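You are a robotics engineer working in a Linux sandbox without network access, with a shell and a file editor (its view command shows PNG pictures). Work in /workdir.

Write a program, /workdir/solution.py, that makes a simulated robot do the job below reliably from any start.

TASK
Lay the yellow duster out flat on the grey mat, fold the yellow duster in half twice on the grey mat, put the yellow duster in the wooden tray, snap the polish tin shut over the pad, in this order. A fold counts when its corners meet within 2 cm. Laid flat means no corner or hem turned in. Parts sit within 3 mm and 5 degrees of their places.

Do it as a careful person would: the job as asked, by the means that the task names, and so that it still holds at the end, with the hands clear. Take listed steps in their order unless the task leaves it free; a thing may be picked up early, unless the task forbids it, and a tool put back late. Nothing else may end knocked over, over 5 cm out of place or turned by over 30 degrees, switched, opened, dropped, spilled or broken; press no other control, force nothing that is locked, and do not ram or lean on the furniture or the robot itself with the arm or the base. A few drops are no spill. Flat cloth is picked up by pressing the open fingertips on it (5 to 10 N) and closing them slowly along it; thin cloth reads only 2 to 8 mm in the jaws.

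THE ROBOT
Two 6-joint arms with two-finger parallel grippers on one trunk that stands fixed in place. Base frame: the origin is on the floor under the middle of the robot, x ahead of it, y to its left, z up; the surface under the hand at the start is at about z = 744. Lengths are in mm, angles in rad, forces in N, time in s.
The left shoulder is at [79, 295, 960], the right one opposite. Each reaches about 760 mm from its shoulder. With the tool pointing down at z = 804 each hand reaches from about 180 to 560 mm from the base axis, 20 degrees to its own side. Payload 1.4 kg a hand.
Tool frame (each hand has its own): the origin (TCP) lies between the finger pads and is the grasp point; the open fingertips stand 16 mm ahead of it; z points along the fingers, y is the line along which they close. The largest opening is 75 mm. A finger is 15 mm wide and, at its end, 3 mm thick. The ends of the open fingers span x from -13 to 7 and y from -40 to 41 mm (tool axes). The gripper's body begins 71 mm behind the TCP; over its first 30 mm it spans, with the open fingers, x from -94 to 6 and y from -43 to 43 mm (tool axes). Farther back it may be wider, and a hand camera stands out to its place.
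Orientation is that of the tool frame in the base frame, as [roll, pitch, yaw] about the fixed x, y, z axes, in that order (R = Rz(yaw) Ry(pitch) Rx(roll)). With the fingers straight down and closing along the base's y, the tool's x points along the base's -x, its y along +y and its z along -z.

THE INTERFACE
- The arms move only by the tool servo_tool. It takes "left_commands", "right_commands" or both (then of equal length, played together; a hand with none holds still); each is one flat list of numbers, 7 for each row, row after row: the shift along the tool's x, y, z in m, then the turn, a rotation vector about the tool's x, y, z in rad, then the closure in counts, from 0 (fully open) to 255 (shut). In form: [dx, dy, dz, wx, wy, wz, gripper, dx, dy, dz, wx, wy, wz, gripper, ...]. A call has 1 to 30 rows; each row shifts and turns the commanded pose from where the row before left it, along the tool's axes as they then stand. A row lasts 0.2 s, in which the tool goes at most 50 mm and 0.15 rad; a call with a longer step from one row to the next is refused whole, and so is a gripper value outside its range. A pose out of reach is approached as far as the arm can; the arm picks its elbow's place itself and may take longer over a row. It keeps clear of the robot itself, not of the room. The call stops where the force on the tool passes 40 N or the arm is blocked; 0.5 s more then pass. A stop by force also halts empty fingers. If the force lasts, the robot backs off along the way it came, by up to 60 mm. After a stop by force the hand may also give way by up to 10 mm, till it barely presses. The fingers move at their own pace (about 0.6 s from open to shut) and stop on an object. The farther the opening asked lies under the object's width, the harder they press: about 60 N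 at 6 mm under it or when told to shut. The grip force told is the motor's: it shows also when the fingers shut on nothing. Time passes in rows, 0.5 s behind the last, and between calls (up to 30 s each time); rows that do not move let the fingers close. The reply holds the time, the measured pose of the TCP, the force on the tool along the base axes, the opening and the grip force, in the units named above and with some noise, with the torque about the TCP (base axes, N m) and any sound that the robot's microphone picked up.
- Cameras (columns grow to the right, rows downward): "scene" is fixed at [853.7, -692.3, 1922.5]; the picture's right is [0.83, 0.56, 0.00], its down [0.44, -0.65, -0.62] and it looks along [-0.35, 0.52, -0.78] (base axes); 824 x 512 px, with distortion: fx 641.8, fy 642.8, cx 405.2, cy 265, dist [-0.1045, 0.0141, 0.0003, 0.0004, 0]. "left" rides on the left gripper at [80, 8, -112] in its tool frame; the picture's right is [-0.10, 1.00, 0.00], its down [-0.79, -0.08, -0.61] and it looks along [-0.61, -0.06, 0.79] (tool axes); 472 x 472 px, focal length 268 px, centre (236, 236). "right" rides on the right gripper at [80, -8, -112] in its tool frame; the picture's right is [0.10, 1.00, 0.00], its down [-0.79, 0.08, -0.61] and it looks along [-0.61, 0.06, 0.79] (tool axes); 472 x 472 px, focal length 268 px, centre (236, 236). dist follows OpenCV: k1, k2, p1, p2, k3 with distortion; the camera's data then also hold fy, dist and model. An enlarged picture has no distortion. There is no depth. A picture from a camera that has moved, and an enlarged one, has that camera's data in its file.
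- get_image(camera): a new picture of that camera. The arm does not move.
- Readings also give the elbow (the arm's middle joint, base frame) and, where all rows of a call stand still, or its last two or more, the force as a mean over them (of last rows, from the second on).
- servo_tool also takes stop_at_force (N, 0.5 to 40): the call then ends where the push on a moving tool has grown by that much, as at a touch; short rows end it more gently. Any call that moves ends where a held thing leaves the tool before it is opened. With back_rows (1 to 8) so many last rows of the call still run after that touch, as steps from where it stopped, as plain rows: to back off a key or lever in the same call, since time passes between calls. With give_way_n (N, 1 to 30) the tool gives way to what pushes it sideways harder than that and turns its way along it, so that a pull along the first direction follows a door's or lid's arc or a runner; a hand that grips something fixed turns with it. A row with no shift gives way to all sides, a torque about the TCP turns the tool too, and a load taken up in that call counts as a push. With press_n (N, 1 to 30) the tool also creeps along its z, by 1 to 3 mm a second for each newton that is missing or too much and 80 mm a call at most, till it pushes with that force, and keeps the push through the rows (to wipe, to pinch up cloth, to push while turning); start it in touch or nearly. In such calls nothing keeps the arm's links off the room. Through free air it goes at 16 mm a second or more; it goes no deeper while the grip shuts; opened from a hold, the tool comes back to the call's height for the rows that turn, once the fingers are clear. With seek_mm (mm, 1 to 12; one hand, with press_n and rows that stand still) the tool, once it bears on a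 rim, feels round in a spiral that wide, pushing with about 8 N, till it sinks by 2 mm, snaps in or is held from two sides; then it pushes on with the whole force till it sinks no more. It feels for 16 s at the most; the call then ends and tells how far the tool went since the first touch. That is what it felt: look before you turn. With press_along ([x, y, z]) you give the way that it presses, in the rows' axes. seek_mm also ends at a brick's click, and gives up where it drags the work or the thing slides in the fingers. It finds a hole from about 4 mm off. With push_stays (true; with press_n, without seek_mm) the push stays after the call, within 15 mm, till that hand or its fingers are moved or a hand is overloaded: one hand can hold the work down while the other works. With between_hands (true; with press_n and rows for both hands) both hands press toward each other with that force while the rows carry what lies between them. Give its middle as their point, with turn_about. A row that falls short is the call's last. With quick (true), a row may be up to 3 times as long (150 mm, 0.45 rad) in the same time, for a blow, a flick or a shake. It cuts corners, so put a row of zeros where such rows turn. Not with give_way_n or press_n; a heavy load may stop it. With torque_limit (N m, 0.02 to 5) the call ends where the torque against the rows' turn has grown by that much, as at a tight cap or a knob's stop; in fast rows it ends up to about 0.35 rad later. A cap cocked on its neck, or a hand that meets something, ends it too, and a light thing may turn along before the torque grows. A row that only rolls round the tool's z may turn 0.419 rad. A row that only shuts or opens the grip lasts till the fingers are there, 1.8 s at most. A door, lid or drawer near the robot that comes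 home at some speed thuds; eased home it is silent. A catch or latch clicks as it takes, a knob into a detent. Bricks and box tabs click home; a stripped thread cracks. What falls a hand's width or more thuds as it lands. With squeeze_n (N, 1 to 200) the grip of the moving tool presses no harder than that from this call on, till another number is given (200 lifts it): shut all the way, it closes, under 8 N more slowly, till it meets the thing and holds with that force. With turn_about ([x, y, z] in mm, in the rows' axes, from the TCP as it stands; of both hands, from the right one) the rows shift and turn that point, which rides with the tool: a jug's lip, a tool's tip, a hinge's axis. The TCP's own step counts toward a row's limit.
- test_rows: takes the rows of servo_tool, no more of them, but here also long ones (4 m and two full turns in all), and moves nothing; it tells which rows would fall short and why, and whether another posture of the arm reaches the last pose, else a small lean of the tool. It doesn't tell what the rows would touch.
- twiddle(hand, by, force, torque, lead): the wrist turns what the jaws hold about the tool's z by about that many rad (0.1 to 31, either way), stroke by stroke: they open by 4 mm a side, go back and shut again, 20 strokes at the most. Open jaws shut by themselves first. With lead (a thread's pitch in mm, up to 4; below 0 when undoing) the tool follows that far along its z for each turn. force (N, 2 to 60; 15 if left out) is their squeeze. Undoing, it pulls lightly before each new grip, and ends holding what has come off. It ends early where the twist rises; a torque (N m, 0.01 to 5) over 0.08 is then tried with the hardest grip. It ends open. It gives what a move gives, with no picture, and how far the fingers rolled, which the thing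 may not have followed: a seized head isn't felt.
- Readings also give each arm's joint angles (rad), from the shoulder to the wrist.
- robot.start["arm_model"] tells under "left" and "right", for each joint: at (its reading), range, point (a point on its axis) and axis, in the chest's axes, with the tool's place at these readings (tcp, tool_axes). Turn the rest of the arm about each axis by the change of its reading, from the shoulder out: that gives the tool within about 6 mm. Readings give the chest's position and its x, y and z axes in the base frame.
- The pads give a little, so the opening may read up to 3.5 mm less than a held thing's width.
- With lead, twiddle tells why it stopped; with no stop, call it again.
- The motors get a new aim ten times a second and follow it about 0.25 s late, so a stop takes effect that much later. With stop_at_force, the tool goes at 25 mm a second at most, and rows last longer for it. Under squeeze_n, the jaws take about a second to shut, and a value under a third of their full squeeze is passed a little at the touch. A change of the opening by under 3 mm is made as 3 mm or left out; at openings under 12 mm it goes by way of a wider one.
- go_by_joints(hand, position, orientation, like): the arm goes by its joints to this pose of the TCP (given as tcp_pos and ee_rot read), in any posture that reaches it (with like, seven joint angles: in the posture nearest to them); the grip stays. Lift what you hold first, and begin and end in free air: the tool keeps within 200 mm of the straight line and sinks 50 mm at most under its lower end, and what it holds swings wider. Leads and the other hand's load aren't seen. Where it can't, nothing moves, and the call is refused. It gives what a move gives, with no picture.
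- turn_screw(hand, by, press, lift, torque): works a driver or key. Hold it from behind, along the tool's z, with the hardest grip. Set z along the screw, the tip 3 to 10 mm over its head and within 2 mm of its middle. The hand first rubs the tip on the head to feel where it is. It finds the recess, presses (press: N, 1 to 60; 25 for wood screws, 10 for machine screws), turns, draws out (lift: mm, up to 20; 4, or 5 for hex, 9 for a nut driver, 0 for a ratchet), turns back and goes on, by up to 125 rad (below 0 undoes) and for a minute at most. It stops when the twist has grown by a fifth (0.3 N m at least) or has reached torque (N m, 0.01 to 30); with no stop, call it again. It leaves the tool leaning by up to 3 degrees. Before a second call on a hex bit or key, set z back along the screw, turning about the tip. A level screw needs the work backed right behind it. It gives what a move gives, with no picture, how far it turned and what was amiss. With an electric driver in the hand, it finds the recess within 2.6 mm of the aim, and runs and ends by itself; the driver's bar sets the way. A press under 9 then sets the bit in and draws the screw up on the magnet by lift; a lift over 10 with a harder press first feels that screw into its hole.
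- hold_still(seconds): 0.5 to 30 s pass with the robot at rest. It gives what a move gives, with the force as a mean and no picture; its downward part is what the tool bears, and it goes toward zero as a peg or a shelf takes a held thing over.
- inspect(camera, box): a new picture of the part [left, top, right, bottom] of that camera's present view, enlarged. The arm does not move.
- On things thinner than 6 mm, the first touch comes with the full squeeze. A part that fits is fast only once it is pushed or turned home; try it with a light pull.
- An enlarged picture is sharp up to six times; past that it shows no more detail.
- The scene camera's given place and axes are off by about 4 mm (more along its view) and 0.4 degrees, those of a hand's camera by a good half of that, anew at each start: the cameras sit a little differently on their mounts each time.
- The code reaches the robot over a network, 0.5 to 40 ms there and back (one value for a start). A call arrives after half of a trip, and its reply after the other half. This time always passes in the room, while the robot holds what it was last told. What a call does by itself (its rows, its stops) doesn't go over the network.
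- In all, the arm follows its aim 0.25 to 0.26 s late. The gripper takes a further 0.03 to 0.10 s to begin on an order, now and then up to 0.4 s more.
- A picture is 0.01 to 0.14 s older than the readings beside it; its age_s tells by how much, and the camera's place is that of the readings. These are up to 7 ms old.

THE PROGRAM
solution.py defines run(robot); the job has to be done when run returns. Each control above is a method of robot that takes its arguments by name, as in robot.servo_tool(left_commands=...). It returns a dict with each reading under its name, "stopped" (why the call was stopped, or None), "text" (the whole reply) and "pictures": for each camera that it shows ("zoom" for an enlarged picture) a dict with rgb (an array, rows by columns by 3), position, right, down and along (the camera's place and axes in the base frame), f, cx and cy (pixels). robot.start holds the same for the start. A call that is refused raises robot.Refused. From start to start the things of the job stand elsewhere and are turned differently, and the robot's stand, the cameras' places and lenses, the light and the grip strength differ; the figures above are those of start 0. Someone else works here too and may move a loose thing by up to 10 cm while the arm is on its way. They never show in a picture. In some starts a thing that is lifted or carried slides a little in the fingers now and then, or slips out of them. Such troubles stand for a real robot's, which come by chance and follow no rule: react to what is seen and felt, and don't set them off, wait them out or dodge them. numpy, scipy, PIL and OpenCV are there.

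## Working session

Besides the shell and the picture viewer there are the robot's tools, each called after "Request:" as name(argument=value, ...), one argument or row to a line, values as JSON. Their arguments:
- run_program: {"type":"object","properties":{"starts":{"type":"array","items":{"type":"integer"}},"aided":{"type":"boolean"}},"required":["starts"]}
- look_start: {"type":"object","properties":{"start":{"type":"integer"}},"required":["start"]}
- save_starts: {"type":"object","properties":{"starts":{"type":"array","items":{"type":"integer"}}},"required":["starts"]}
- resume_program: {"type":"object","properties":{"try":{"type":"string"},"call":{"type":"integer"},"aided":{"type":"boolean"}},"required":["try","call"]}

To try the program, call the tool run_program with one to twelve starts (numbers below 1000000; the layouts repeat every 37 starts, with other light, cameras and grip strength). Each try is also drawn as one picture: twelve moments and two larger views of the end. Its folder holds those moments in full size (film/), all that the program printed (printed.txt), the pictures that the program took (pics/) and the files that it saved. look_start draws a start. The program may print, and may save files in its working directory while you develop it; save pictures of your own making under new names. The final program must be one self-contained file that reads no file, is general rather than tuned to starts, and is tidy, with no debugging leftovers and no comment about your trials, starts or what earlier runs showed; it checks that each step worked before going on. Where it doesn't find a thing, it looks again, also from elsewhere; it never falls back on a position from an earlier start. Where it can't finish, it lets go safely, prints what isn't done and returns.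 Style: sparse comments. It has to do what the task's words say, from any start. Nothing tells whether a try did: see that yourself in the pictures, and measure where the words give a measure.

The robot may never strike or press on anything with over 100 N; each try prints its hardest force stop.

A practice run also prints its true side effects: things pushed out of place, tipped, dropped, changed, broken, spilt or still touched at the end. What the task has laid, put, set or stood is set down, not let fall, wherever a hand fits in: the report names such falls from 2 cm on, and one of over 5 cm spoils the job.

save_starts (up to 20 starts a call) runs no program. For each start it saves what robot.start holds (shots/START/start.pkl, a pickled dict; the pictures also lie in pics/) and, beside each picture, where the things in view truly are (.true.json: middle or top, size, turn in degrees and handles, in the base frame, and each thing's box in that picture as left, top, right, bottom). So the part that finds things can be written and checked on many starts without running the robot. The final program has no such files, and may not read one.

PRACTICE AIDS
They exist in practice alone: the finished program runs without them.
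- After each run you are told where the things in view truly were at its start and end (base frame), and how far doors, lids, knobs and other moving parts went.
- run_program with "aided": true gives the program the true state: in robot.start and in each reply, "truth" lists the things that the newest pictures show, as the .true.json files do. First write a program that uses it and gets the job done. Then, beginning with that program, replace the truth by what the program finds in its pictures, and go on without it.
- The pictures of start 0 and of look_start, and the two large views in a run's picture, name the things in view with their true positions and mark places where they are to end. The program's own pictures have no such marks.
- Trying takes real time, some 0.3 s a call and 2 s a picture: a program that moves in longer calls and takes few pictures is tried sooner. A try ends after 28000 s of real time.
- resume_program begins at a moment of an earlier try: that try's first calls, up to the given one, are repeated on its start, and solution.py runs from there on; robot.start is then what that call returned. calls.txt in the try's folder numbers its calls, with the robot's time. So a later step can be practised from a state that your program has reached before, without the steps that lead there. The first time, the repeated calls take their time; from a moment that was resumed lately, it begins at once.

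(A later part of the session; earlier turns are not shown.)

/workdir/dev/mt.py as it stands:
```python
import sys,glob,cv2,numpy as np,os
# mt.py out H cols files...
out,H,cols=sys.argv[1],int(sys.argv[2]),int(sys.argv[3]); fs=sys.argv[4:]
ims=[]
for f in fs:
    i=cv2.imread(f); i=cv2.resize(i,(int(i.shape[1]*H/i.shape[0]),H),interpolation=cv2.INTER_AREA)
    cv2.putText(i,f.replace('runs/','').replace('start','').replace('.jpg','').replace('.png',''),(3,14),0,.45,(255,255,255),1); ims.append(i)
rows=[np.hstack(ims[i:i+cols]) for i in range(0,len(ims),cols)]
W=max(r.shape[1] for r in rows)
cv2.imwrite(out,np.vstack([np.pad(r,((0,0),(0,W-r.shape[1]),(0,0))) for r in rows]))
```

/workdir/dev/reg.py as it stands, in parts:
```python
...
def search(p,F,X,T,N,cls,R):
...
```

View /workdir/view/a.jpg

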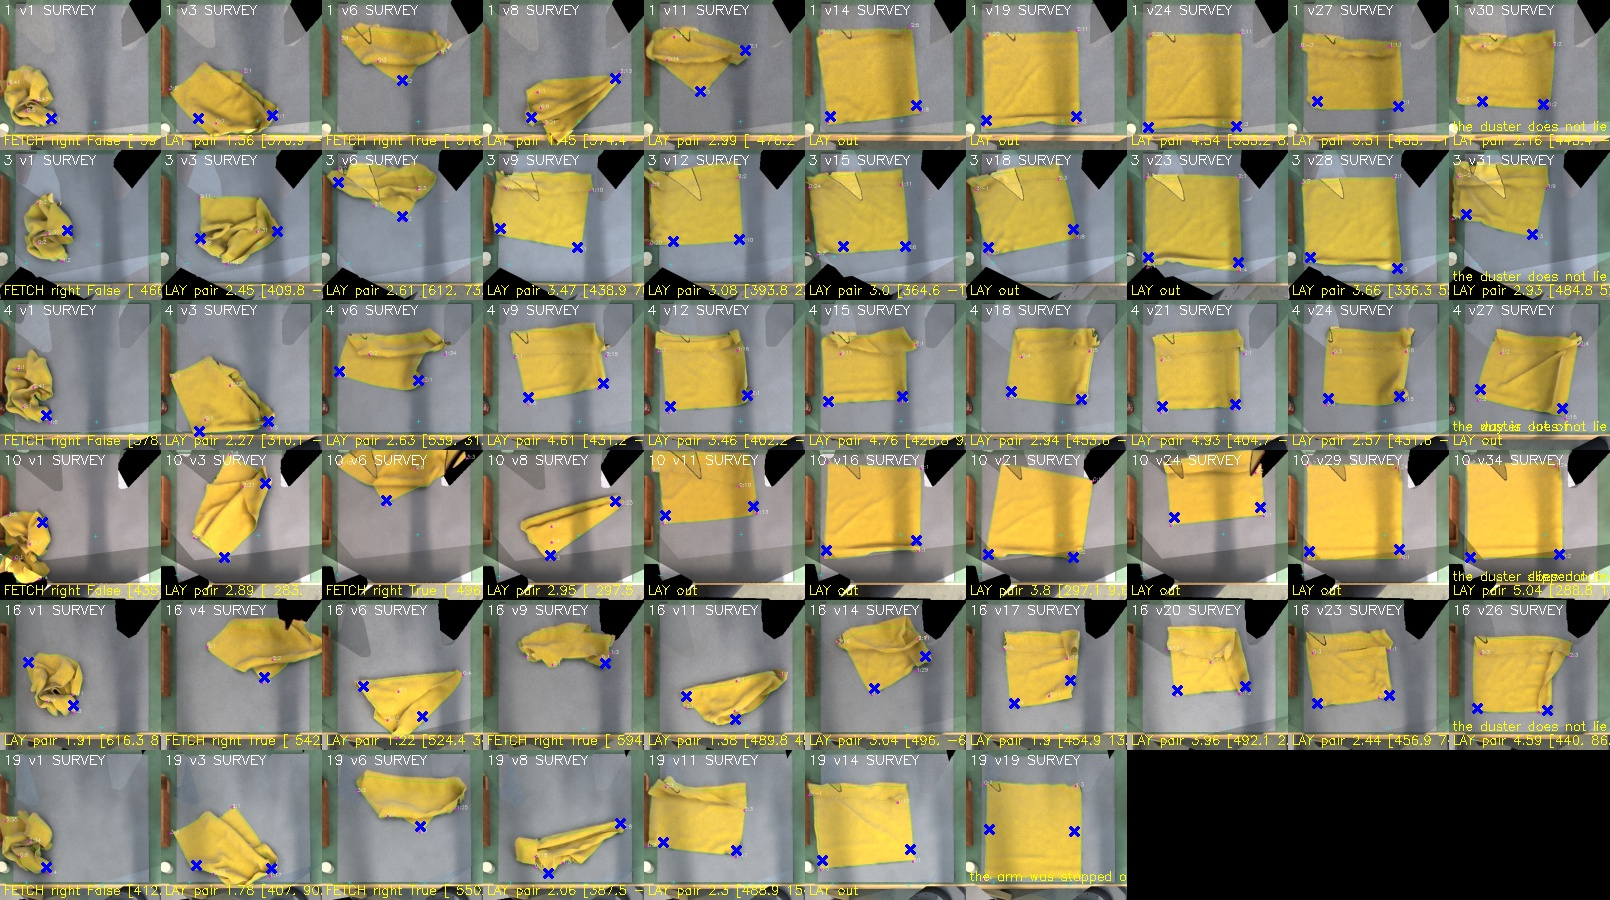

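```bash
cd /workdir; python3 dev/seq.py 049 290 6 4; cp view/a.jpg view/b.jpg; grep -E "^(SURVEY|LAY|stretch)" runs/049_start4/log.txt | sed -E 's/pairs.*top/top/; s/lengths //' | cut -c1-170 | sed -n 5,22p
```

```text
SURVEY [428.2 219.2 343.9 166.4] dent 103.29 area 0.47 yaw -0.39 TRUE [[604, -91, 746], [602, -372, 778], [503, -296, 745], [521, 27, 744]] top 778.0
LAY pair 2.63 [539.   31.6] [ 506.2 -291.6] q 0.93 0.42 links 0.27 0.0 True
stretch 295.28 3.11
SURVEY [301.5 223.6 320.6 262.4] dent 7.97 area 0.63 yaw 11.89 TRUE [[418, -81, 749], [473, -343, 747], [598, -375, 759], [593, -32, 745]] top 775.0
LAY pair 4.61 [431.2 -74.4] [ 489.8 -375.9] q 0.95 0.96 links 0.71 0.83 True
stretch 285.33 4.71
SURVEY [303.6 259.  295.8 277.3] dent 18.89 area 0.68 yaw 6.25 TRUE [[615, 35, 751], [618, -264, 760], [453, -317, 745], [387, -5, 745]] top 775.0
LAY pair 3.46 [402.2  -1.3] [ 454.1 -314.8] q 0.79 0.61 links 0.57 0.0 True
stretch 299.9 3.29
SURVEY [366.9 251.7 335.6 233.9] dent 64.1 area 0.63 yaw 5.94 TRUE [[411, 6, 751], [423, -271, 748], [637, -330, 745], [606, -48, 755]] top 774.0
LAY pair 4.76 [426.8   9.6] [ 438.4 -290. ] q 0.81 0.95 links 0.72 0.85 True
stretch 273.8 3.63
SURVEY [288.5 279.2 308.4 249.5] dent 11.66 area 0.65 yaw -9.22 TRUE [[594, -123, 748], [614, -376, 749], [439, -330, 756], [440, -72, 749]] top 772.0
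LAY pair 2.94 [453.6 -71.6] [ 425.3 -360.2] q 0.52 0.5 links 0.24 0.15 True
stretch 255.56 3.04
SURVEY [295.5 279.  316.2 268.8] dent 18.12 area 0.7 yaw 1.28 TRUE [[387, -39, 751], [397, -309, 747], [604, -352, 745], [584, -43, 747]] top 765.0
LAY pair 4.93 [404.7 -32.6] [ 409.7 -331.1] q 0.96 0.92 links 0.73 0.81 True
stretch 270.02 4.18
```

View /workdir/view/b.jpg

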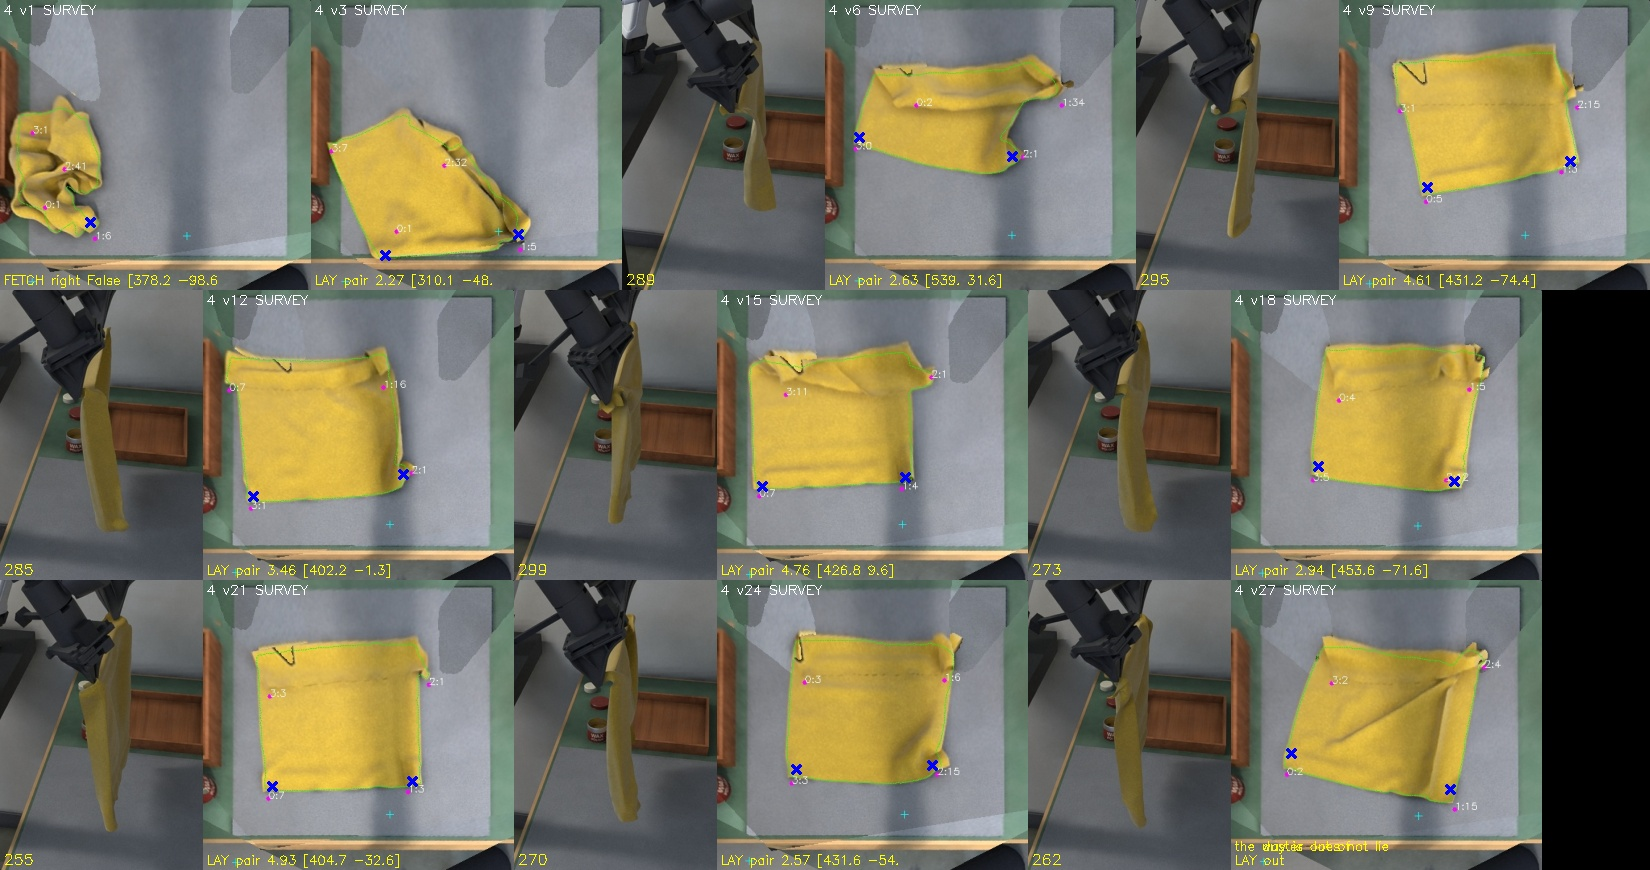

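```bash
cd /workdir; cat > dev/fl.sh <<'E'
#!/bin/sh
cd /workdir; r=$1; shift; for s in $@; do echo "== $s"; L=runs/${r}_start$s/log.txt; (grep ^SURVEY $L | tail -1;  grep -E "^(STRIP|PACK|STOWED|PEEK)" $L) | python3 -c "
import sys,re,numpy as np
o=[]
for l in sys.stdin:
    m=re.search(r'TRUE (\[\[.*?\]\]) pairs (\[.*?\]) all (\d+)',l)
    if not m: continue
    w=l.split(); C=np.array(eval(m.group(1)))
    if w[0]=='SURVEY': o.append('flat z%s dent %s'%((C[:,2]-744).tolist(),re.search(r'dent (\S+)',l).group(1)))
    elif w[0]=='STRIP': o.append('strip %s z%s'%(sorted(set(np.array(m.group(2)[1:-1].split(),float).astype(int).tolist())),(C[:,2]-744).tolist()))
    elif w[0]=='PEEK':
        if w[3] in('nip',): o.append('nip'+w[2][0]+':'+re.search(r'\] (\S+) \[',l).group(1))
        elif w[3]=='raised': o.append('raised%s'%np.array(m.group(2)[1:-1].split(),float).astype(int).max())
        else: o.append(w[3]+':'+m.group(3))
    else: o.append(w[0]+':'+m.group(3)+' dent '+re.search(r'dent (\S+)',l).group(1))
print(' '.join(o))
"; done
E
chmod +x dev/fl.sh; dev/fl.sh 049 0 2 5 9 22 29 19; grep -B6 -m1 "arm was stopped" runs/049_start19/log.txt | cut -c1-250; python3 dev/mt.py view/a.jpg 230 8 $(for s in 0 2 5 9 22 29; do for t in "right nip" "right raised" "right laid" "right freed" "right before" "right after" "right unpinned"; do n=$(grep -E "^PEEK [0-9]+ $t" runs/049_start$s/log.txt | tail -1 | cut -d' ' -f2); printf "runs/049_start$s/pr%02d.jpg " $n; done; printf "runs/049_start$s/v%02d.jpg " $(grep "^SNAP.*closeup" runs/049_start$s/log.txt | cut -d' ' -f2); done)
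```

```text
== 0
flat z[1, 1, 1, 2] dent 9.82 strip [5, 16] z[2, 1, 1, 3] nipr:2.1 raised64 laid:282 laid:282 freed:281 before:281 after:290 unpinned:289 PACK:289 dent 27.2 nipl:2.5 lifted:272 down:250 STOWED:248 dent 29.83
== 2
flat z[10, 1, 1, 13] dent 12.87 strip [8, 34] z[13, 5, 1, 15] nipr:2.0 raised17 laid:44 laid:44 freed:24 before:24 after:22 unpinned:21 PACK:21 dent 5.53 nipl:3.4 lifted:22 down:26 STOWED:25 dent 9.97
== 5
flat z[1, 1, 12, 1] dent 11.61 strip [5, 10] z[1, 3, 11, 1] nipr:4.0 raised14 laid:37 laid:37 freed:28 before:28 after:14 unpinned:20 PACK:20 dent 9.25 nipl:3.0 lifted:26 down:39 STOWED:38 dent 18.43
== 9
flat z[1, 1, 1, 4] dent 6.61 strip [5, 7] z[1, 1, 3, 4] nipr:5.6 raised10 laid:42 laid:42 freed:27 before:25 after:31 unpinned:29 PACK:29 dent 8.48 nipl:5.9 lifted:27 down:21 STOWED:21 dent 6.89
== 22
flat z[1, 4, 1, 2] dent 7.58 strip [4, 6] z[1, 6, 2, 1] nipr:2.4 raised29 laid:39 laid:39 freed:34 before:34 after:13 unpinned:18 PACK:18 dent 5.13 nipl:3.1 lifted:24 down:40 STOWED:40 dent 13.06
== 29
flat z[1, 10, 12, 1] dent 6.16 strip [8, 13] z[1, 14, 15, 8] nipr:3.3 raised63 laid:238 laid:238 freed:238 before:238 after:235 unpinned:234 PACK:234 dent 6.09 nipl:3.8 lifted:210 down:188 STOWED:230 dent 13.58
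== 19
flat z[7, 3, 1, 4] dent 7.98
  #215 servo_tool t=263.1 w=604 5  l[547, 133, 956] F[0, 0, 0] g2.1 r[538, -187, 952] F[-1, 0, 0] g2.1
  #216 servo_tool t=265.0 w=610 7  l[637, 22, 964] F[-2, 0, -1] g2.1 r[634, -305, 956] F[-2, 1, -1] g2.1
SNAP 23 half corners [[682, 35, 792], [653, -303, 794], [643, -320, 785], [641, 35, 786]] open 0.1 top 961.0 [653.7  17.8 945.7] [ 651.9 -305.1  945.5]
  #218 servo_tool t=267.6 w=620 13  l[472, 16, 823] F[2, -3, -1] g2.1 r[460, -309, 810] F[0, 1, 0] g2.1 left hand out of reach, approached as far as the arm can: row 9 (row 9: joint 6 at its end (1 is at the shoulder); short by 12.0 mm and 0.017 rad)
  #219 servo_tool t=268.4 w=622 5  l[463, 17, 818] F[2, -3, -1] g2.1 r[442, -307, 806] F[2, 3, 0] g2.1 left hand out of reach, approached as far as the arm can: row 1 (row 1: joint 6 at its end (1 is at the shoulder); short by 12.0 mm and 0.035 rad)
  #220 servo_tool t=269.2 w=624 5  l[456, 19, 815] F[3, -2, 0] g2.1 r[435, -306, 802] F[0, 2, -1] g2.1 left hand out of reach, approached as far as the arm can: row 1 (row 1: joint 6 at its end (1 is at the shoulder); short by 11.0 mm and 0.017 rad)
SETBACK the arm was stopped on its way
```

View /workdir/view/a.jpg

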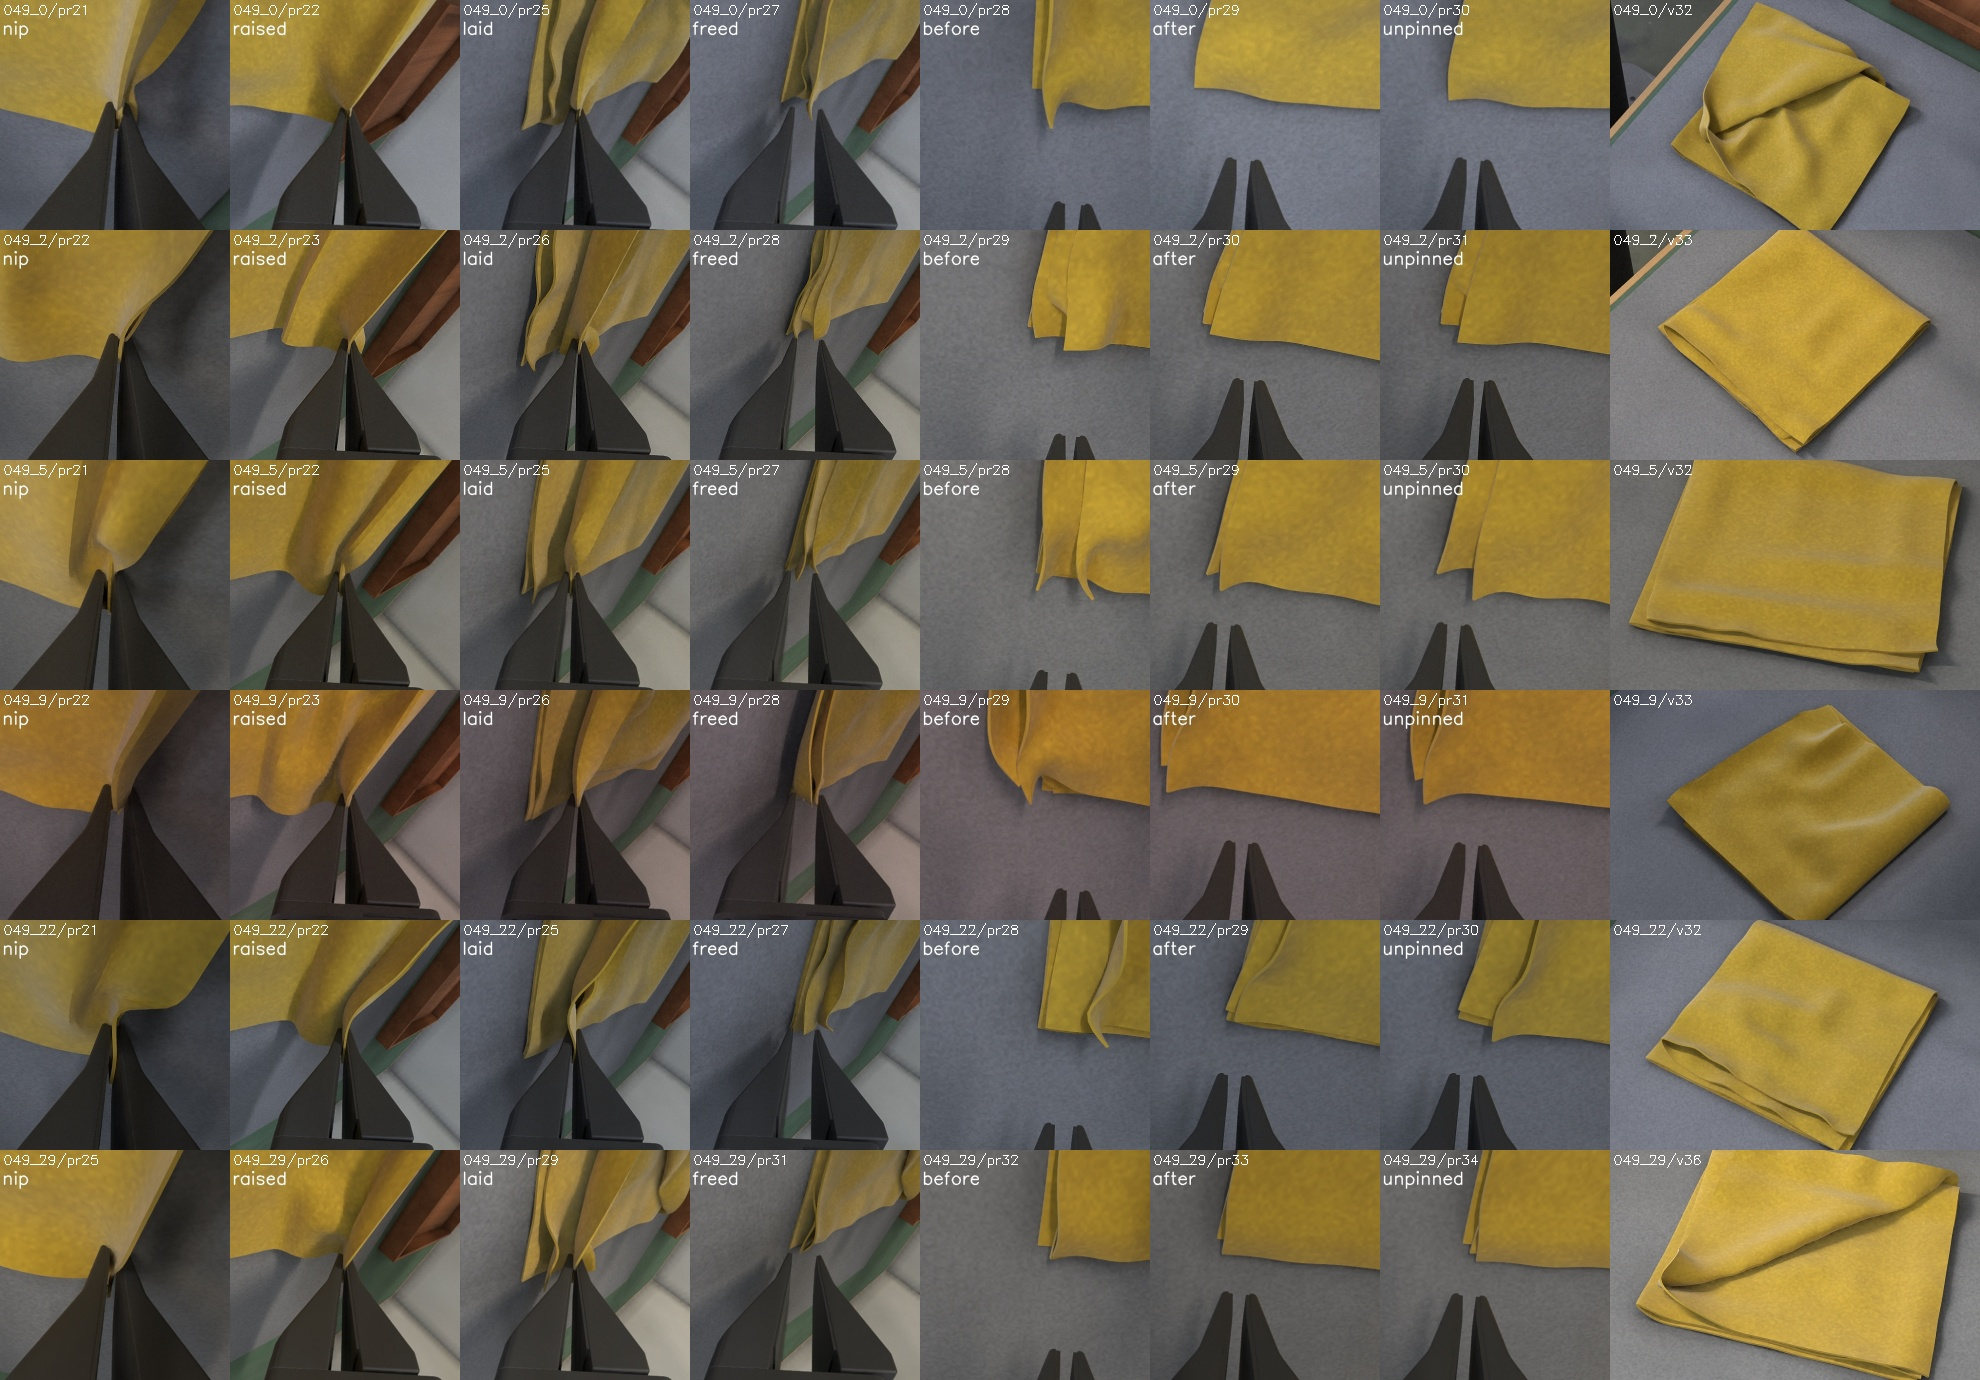

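```bash
cd /workdir; cat > dev/lay.py <<'E'
import sys,re,numpy as np
# offsets of the layers from the bottom one at each stage
for s in sys.argv[2:]:
    L=[l for l in open(f'runs/{sys.argv[1]}_start{s}/log.txt') if 'TRUE [[' in l]
    k=[i for i,l in enumerate(L) if l.startswith('STRIP')]
    if not k: continue
    C=lambda l:np.array(eval(re.search(r'TRUE (\[\[.*?\]\])',l).group(1)))
    F=C(L[k[-1]-1]); m=F[:,:2].mean(0); q=lambda x,y:int(np.argmax((F[:,:2]-m)@[x,y]))
    order=[q(-1,-1),q(1,-1),q(1,1),q(-1,1)]
    print('==',s)
    for l in L[k[-1]:]:
        w=l.split(); t=w[3]+w[2][0] if w[0]=='PEEK' else w[0]; c=C(l)[order]
        if t=='STRIP': print(f'{t:10}',(c[1]-c[0]).tolist(),(c[2]-c[3]).tolist())
        elif t not in('nipr','raisedr','ENDS','laidl','beforer'): print(f'{t:10}',*(c[1:]-c[0]).tolist())
E
python3 dev/lay.py 049 2 5 9 22; python3 dev/mt.py view/a.jpg 330 4 $(for s in 5 22 2; do ls runs/049_start$s/pl*.jpg | tail -3; ls runs/049_start$s/v*.jpg | tail -1; done)
```

```text
== 2
STRIP      [0, 2, 8] [-15, -27, 14]
laidr      [0, 4, 8] [-16, 33, 11] [-4, 39, 21]
freedr     [0, 3, 8] [-12, 21, 1] [-1, 13, 16]
afterr     [0, -1, 6] [-12, 17, 2] [2, 2, 9]
unpinnedr  [0, -1, 6] [-12, 16, 3] [4, 5, 12]
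PACK       [0, -1, 6] [-12, 16, 3] [4, 5, 12]
nipl       [0, 0, 6] [-12, 18, 3] [4, 9, 13]
liftedl    [1, 0, 5] [-13, 17, 2] [4, 9, 12]
downl      [3, 5, 6] [-9, 22, 2] [9, 21, 13]
STOWED     [2, 4, 6] [-9, 21, 2] [9, 20, 13]
== 5
STRIP      [1, -3, 10] [1, -5, 2]
laidr      [3, 2, 8] [-3, 23, 23] [-3, 34, 14]
freedr     [3, 0, 1] [2, -1, 14] [1, 22, 18]
afterr     [3, -1, 2] [2, -7, 9] [6, -1, 13]
unpinnedr  [4, -1, 2] [3, -7, 9] [14, 9, 11]
PACK       [4, -1, 2] [3, -7, 9] [14, 9, 11]
nipl       [3, -1, 2] [3, -6, 9] [13, 11, 12]
liftedl    [4, -1, 1] [3, -5, 10] [15, 17, 12]
downl      [1, -2, 2] [3, -3, 9] [23, 28, 12]
STOWED     [2, -2, 2] [3, -3, 9] [24, 27, 12]
== 9
STRIP      [1, 5, 2] [0, -6, 3]
laidr      [-1, 4, 2] [-10, 30, 15] [-15, 37, 13]
freedr     [0, 4, 2] [-13, -5, 23] [-9, 5, 25]
afterr     [1, 3, 1] [-8, -25, 9] [-3, -23, 17]
unpinnedr  [0, 4, 1] [-7, -21, 13] [-1, -17, 18]
PACK       [0, 4, 1] [-7, -21, 13] [-1, -17, 18]
nipl       [1, 3, 2] [-7, -19, 13] [-1, -15, 18]
liftedl    [1, 3, 1] [-8, -19, 13] [-2, -15, 18]
downl      [0, 1, 2] [-10, -10, 15] [-3, -7, 17]
STOWED     [0, 2, 2] [-10, -10, 16] [-3, -7, 17]
== 22
STRIP      [1, -4, 1] [-2, -3, 5]
laidr      [1, 0, 1] [-13, 11, 29] [-8, 35, 14]
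freedr     [1, 0, 1] [-7, 0, 13] [-9, 23, 24]
afterr     [1, -1, 1] [-5, -3, 4] [-6, -1, 12]
unpinnedr  [1, -1, 1] [-5, -3, 5] [2, 11, 13]
PACK       [1, -1, 1] [-5, -3, 5] [2, 11, 13]
nipl       [1, -1, 1] [-3, 0, 6] [2, 14, 14]
liftedl    [1, -1, 1] [0, 4, 7] [4, 17, 16]
downl      [1, -1, 2] [4, 20, 4] [7, 37, 13]
STOWED     [1, -1, 2] [4, 19, 5] [7, 37, 13]
```

View /workdir/view/a.jpg

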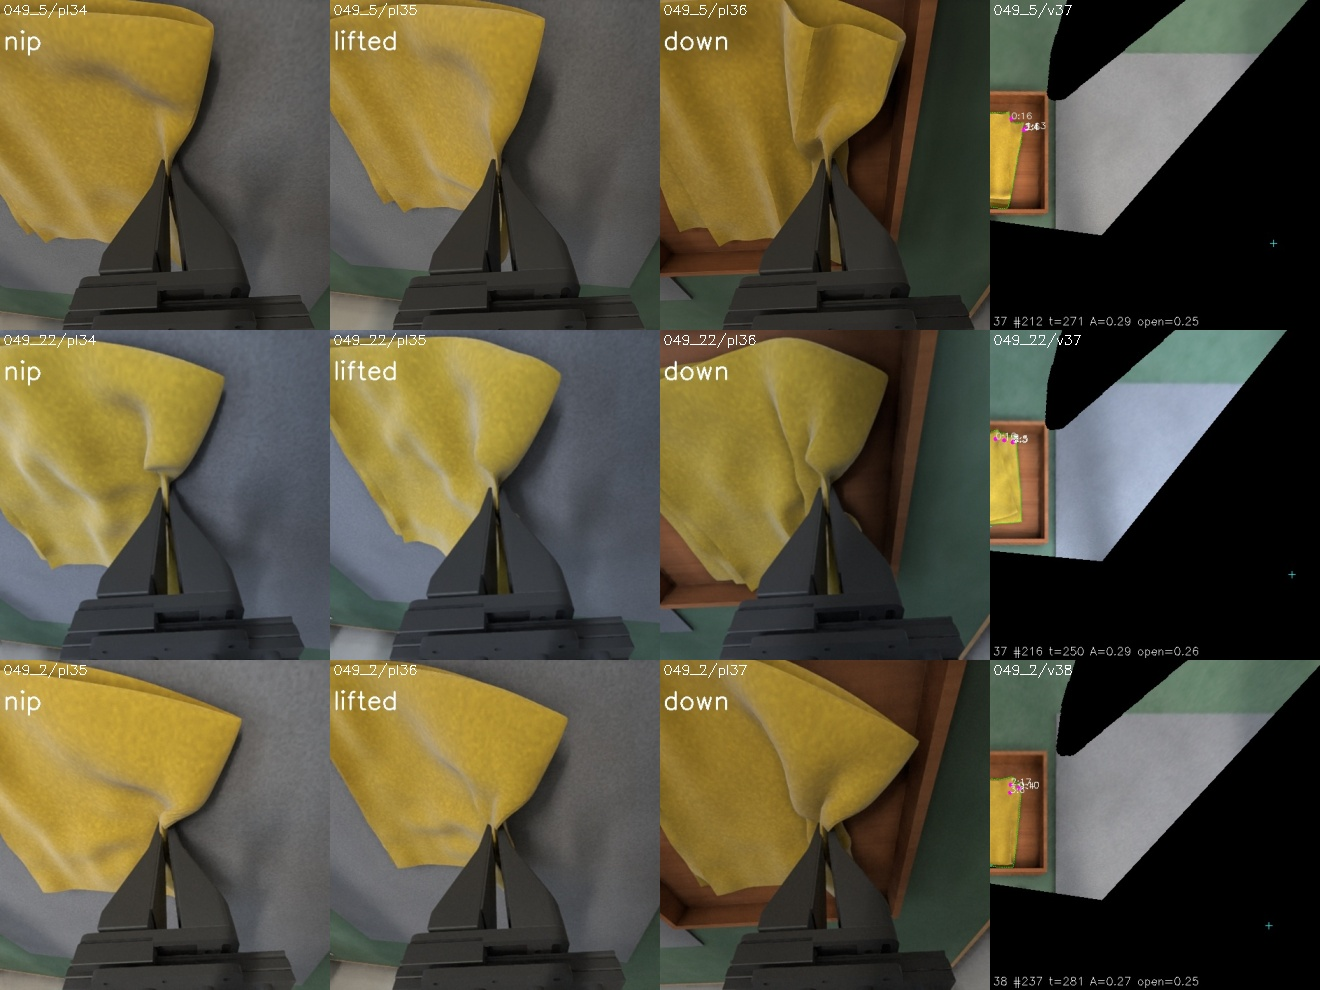

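```bash
cd /workdir; ls -d runs/0[2-4]* | sed 's/runs\///' | awk -F_ '{a[$1]=a[$1]" "$2} END{for(k in a) print k":"a[k]}' | sed 's/start//g' | sort | cut -c1-60 | tr '\n' ';'; echo; for r in $(ls -d runs/0[1-4]* | awk -F_ '!s[$1]++'); do echo "$r $(grep -A1 -E "def fold_(twice|again|2|second)" $r/solution.py | grep '"""' | cut -c9-110)"; done | sed 's/runs\///' | awk '{k=$0; sub(/^[^ ]* /,"",k)} k!=p{print} {p=k}'; grep -l -i "crease_lift\|creaselift\|middle_lift" dev/* 2>/dev/null
```

```text
020: 0;021: 0;022: 0;023: 0;024: 0;025: 0;026: 0;027: 0;028: 0;029: 0;030: 0;031: 0;032: 0;033: 0;034: 0;035: 0;036: 0;037: 0;038: 0;039: 0;040: 0;041: 0;042: 0;043: 0 1 10 16 19 23 3 4 8 9;044: 10 22 27 28 29 35 8 9;045: 0 1 10 16 19 2 28 29 3 4 5 9;046: 0 1 10 16 19 2 22 29 3 4 5 9;047: 5;048: 5;049: 0 1 10 16 19 2 22 29 3 4 5 9;
018_start0 """Lifts the strip by the middles of its long edges and trails both halves to the right of the crease.
027_start0 """Lifts the strip by its middle and trails both halves to the right of the crease."""
029_start0 """Lifts the strip by the middles of its long edges and trails both halves to the right of the crease.
033_start0 """Takes the strip's left corners, draws it toward them and lays them on its right corners."""
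039_start0 """Hangs the strip from its left end, trails its free half over the mat and lays the held half on that
041_start0 """Takes the strip's left corners, draws it toward them and lays them on its right corners."""
```

```bash
cd /workdir; for r in 019 020 021 022 023 024 025 026 027 028 029 030 031 032; do echo "$r $(grep -E "^(PACK|FOLD|SNAP.*(quart|half2))" runs/${r}_start0/log.txt | tail -1 | sed -E 's/.*(TRUE|corners)//' | cut -c1-120)"; done; sed -n '/def fold_twice/,/def find_tray/p' runs/032_start0/solution.py | cut -c1-170 | head -50; python3 dev/mt.py view/a.jpg 300 6 $(for r in 026 029 030 031 032; do ls runs/${r}_start0/*.jpg | awk -F/ '{n=$3; gsub(/[^0-9]/,"",n); print n, $0}' | sort -n | cut -d' ' -f2 | tail -6; done)
```

```text
019 
020 
021 
022 
023 
024 
025 
026 
027 
028  [[460, -185, 746], [402, -14, 745], [525, -293, 745], [473, -192, 745]] pairs [ 15. 181. 114.  15.] all 305 top 787.0
029 
030  [[541, -70, 745], [535, -90, 745], [534, -117, 745], [530, -111, 747]] pairs [21. 21.  7.  7.] all 48 top 771.0
031  [[547, -69, 745], [545, -83, 747], [516, -123, 745], [522, -111, 745]] pairs [14. 14. 13. 13.] all 62 top 770.0
032  [[543, -83, 747], [454, -94, 745], [439, -145, 750], [525, -99, 745]] pairs [24. 53. 53. 24.] all 121 top 784.0
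    def fold_twice(self, outline):
        """Lifts the strip by the middles of its long edges and trails both halves to the right of the crease."""
        rig, hands, work = self.rig, self.hands, self.bench.work
        strip = Rectangle(outline, work)
        pinches = {}
        for hand, edge in ((LEFT, NEAR_EDGE), (RIGHT, FAR_EDGE)):
            middle, along = strip.middle(edge)
            pinches[hand] = Pinch(middle + BITE * across(along) - BIAS * work.y, -across(along), BITE + 8, play=0.1, tilt=TILT)
        if FAR == 'along': pinches[RIGHT] = even_pinch(middle + 7 * across(along), along, 44) #dev
        rig.go({RIGHT: (at(work.world(work.local(strip.centre) + [0, -200]), MAT_Z + 260), tool(work.yaw), None)})
        self.approach(hands.poses_for({LEFT: pinches[LEFT]}), outline, 100)
        hands.grasp(LEFT, lambda _: pinches[LEFT])
        held = {LEFT: from_attitude(vec(*work.world((-0.6, -0.4)), attitude(LEFT, *rig.pose(LEFT))[2]))}
        rig.go({LEFT: (rig.tip(LEFT) + 8 * UP, held[LEFT], None)})
        hands.hover(hands.poses_for({RIGHT: pinches[RIGHT]}), 100)
        self.look([RIGHT])
        hands.grasp(RIGHT, lambda _: pinches[RIGHT])
        peek(rig, RIGHT, 'far')
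        held[RIGHT] = from_attitude(vec(*work.world((0.6, 0)), attitude(RIGHT, *rig.pose(RIGHT))[2]))
        x, y = work.local((rig.tip(LEFT) + rig.tip(RIGHT)) / 2)
        stance = {hand: (vec(-side * (hands.span() + TENSION) / 2, 0), held[hand]) for hand, side in SIDEWAYS.items()}
        end = min(60, self.mat_y + 225)
        hands.carry(stance, [(x, y, 60), (x, y, 170), (x, end - 245, 180)], rest=3)
        note('CLEAR', clearance({hand: rig.pose(hand) for hand in HANDS}))
        snap(self, 'quarter')
        peek(rig, RIGHT, 'hang', half=130)
        stops = [(-235, 150), (-180, 120), (-44, 40), (-14, 18), (0, 10)]
        hands.carry(stance, [(x, end + side, height) for side, height in stops], step=36)
        peek(rig, RIGHT, 'laid', half=130)
        hands.let_go(HANDS, 30, 14)
        self.bench.park([RIGHT])
        rig.go({LEFT: self.bench.overlook(LEFT, work.world((x - 10, end - 80)), 360)}, rest=1)
        outline = self.look([LEFT])
        pack = Rectangle(outline, work)
        note('PACK', 'lengths', pack.lengths, 'dent', float(pack.dent), 'strip was', strip.lengths, measure())
        closeup(self, outline)
        if pack.dent > 16 or abs(pack.lengths - [strip.width / 2, strip.depth] * 2).max() > 16:
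            fault('the second fold is not neat')
        return outline

    # stowing

    def find_tray(self):
```

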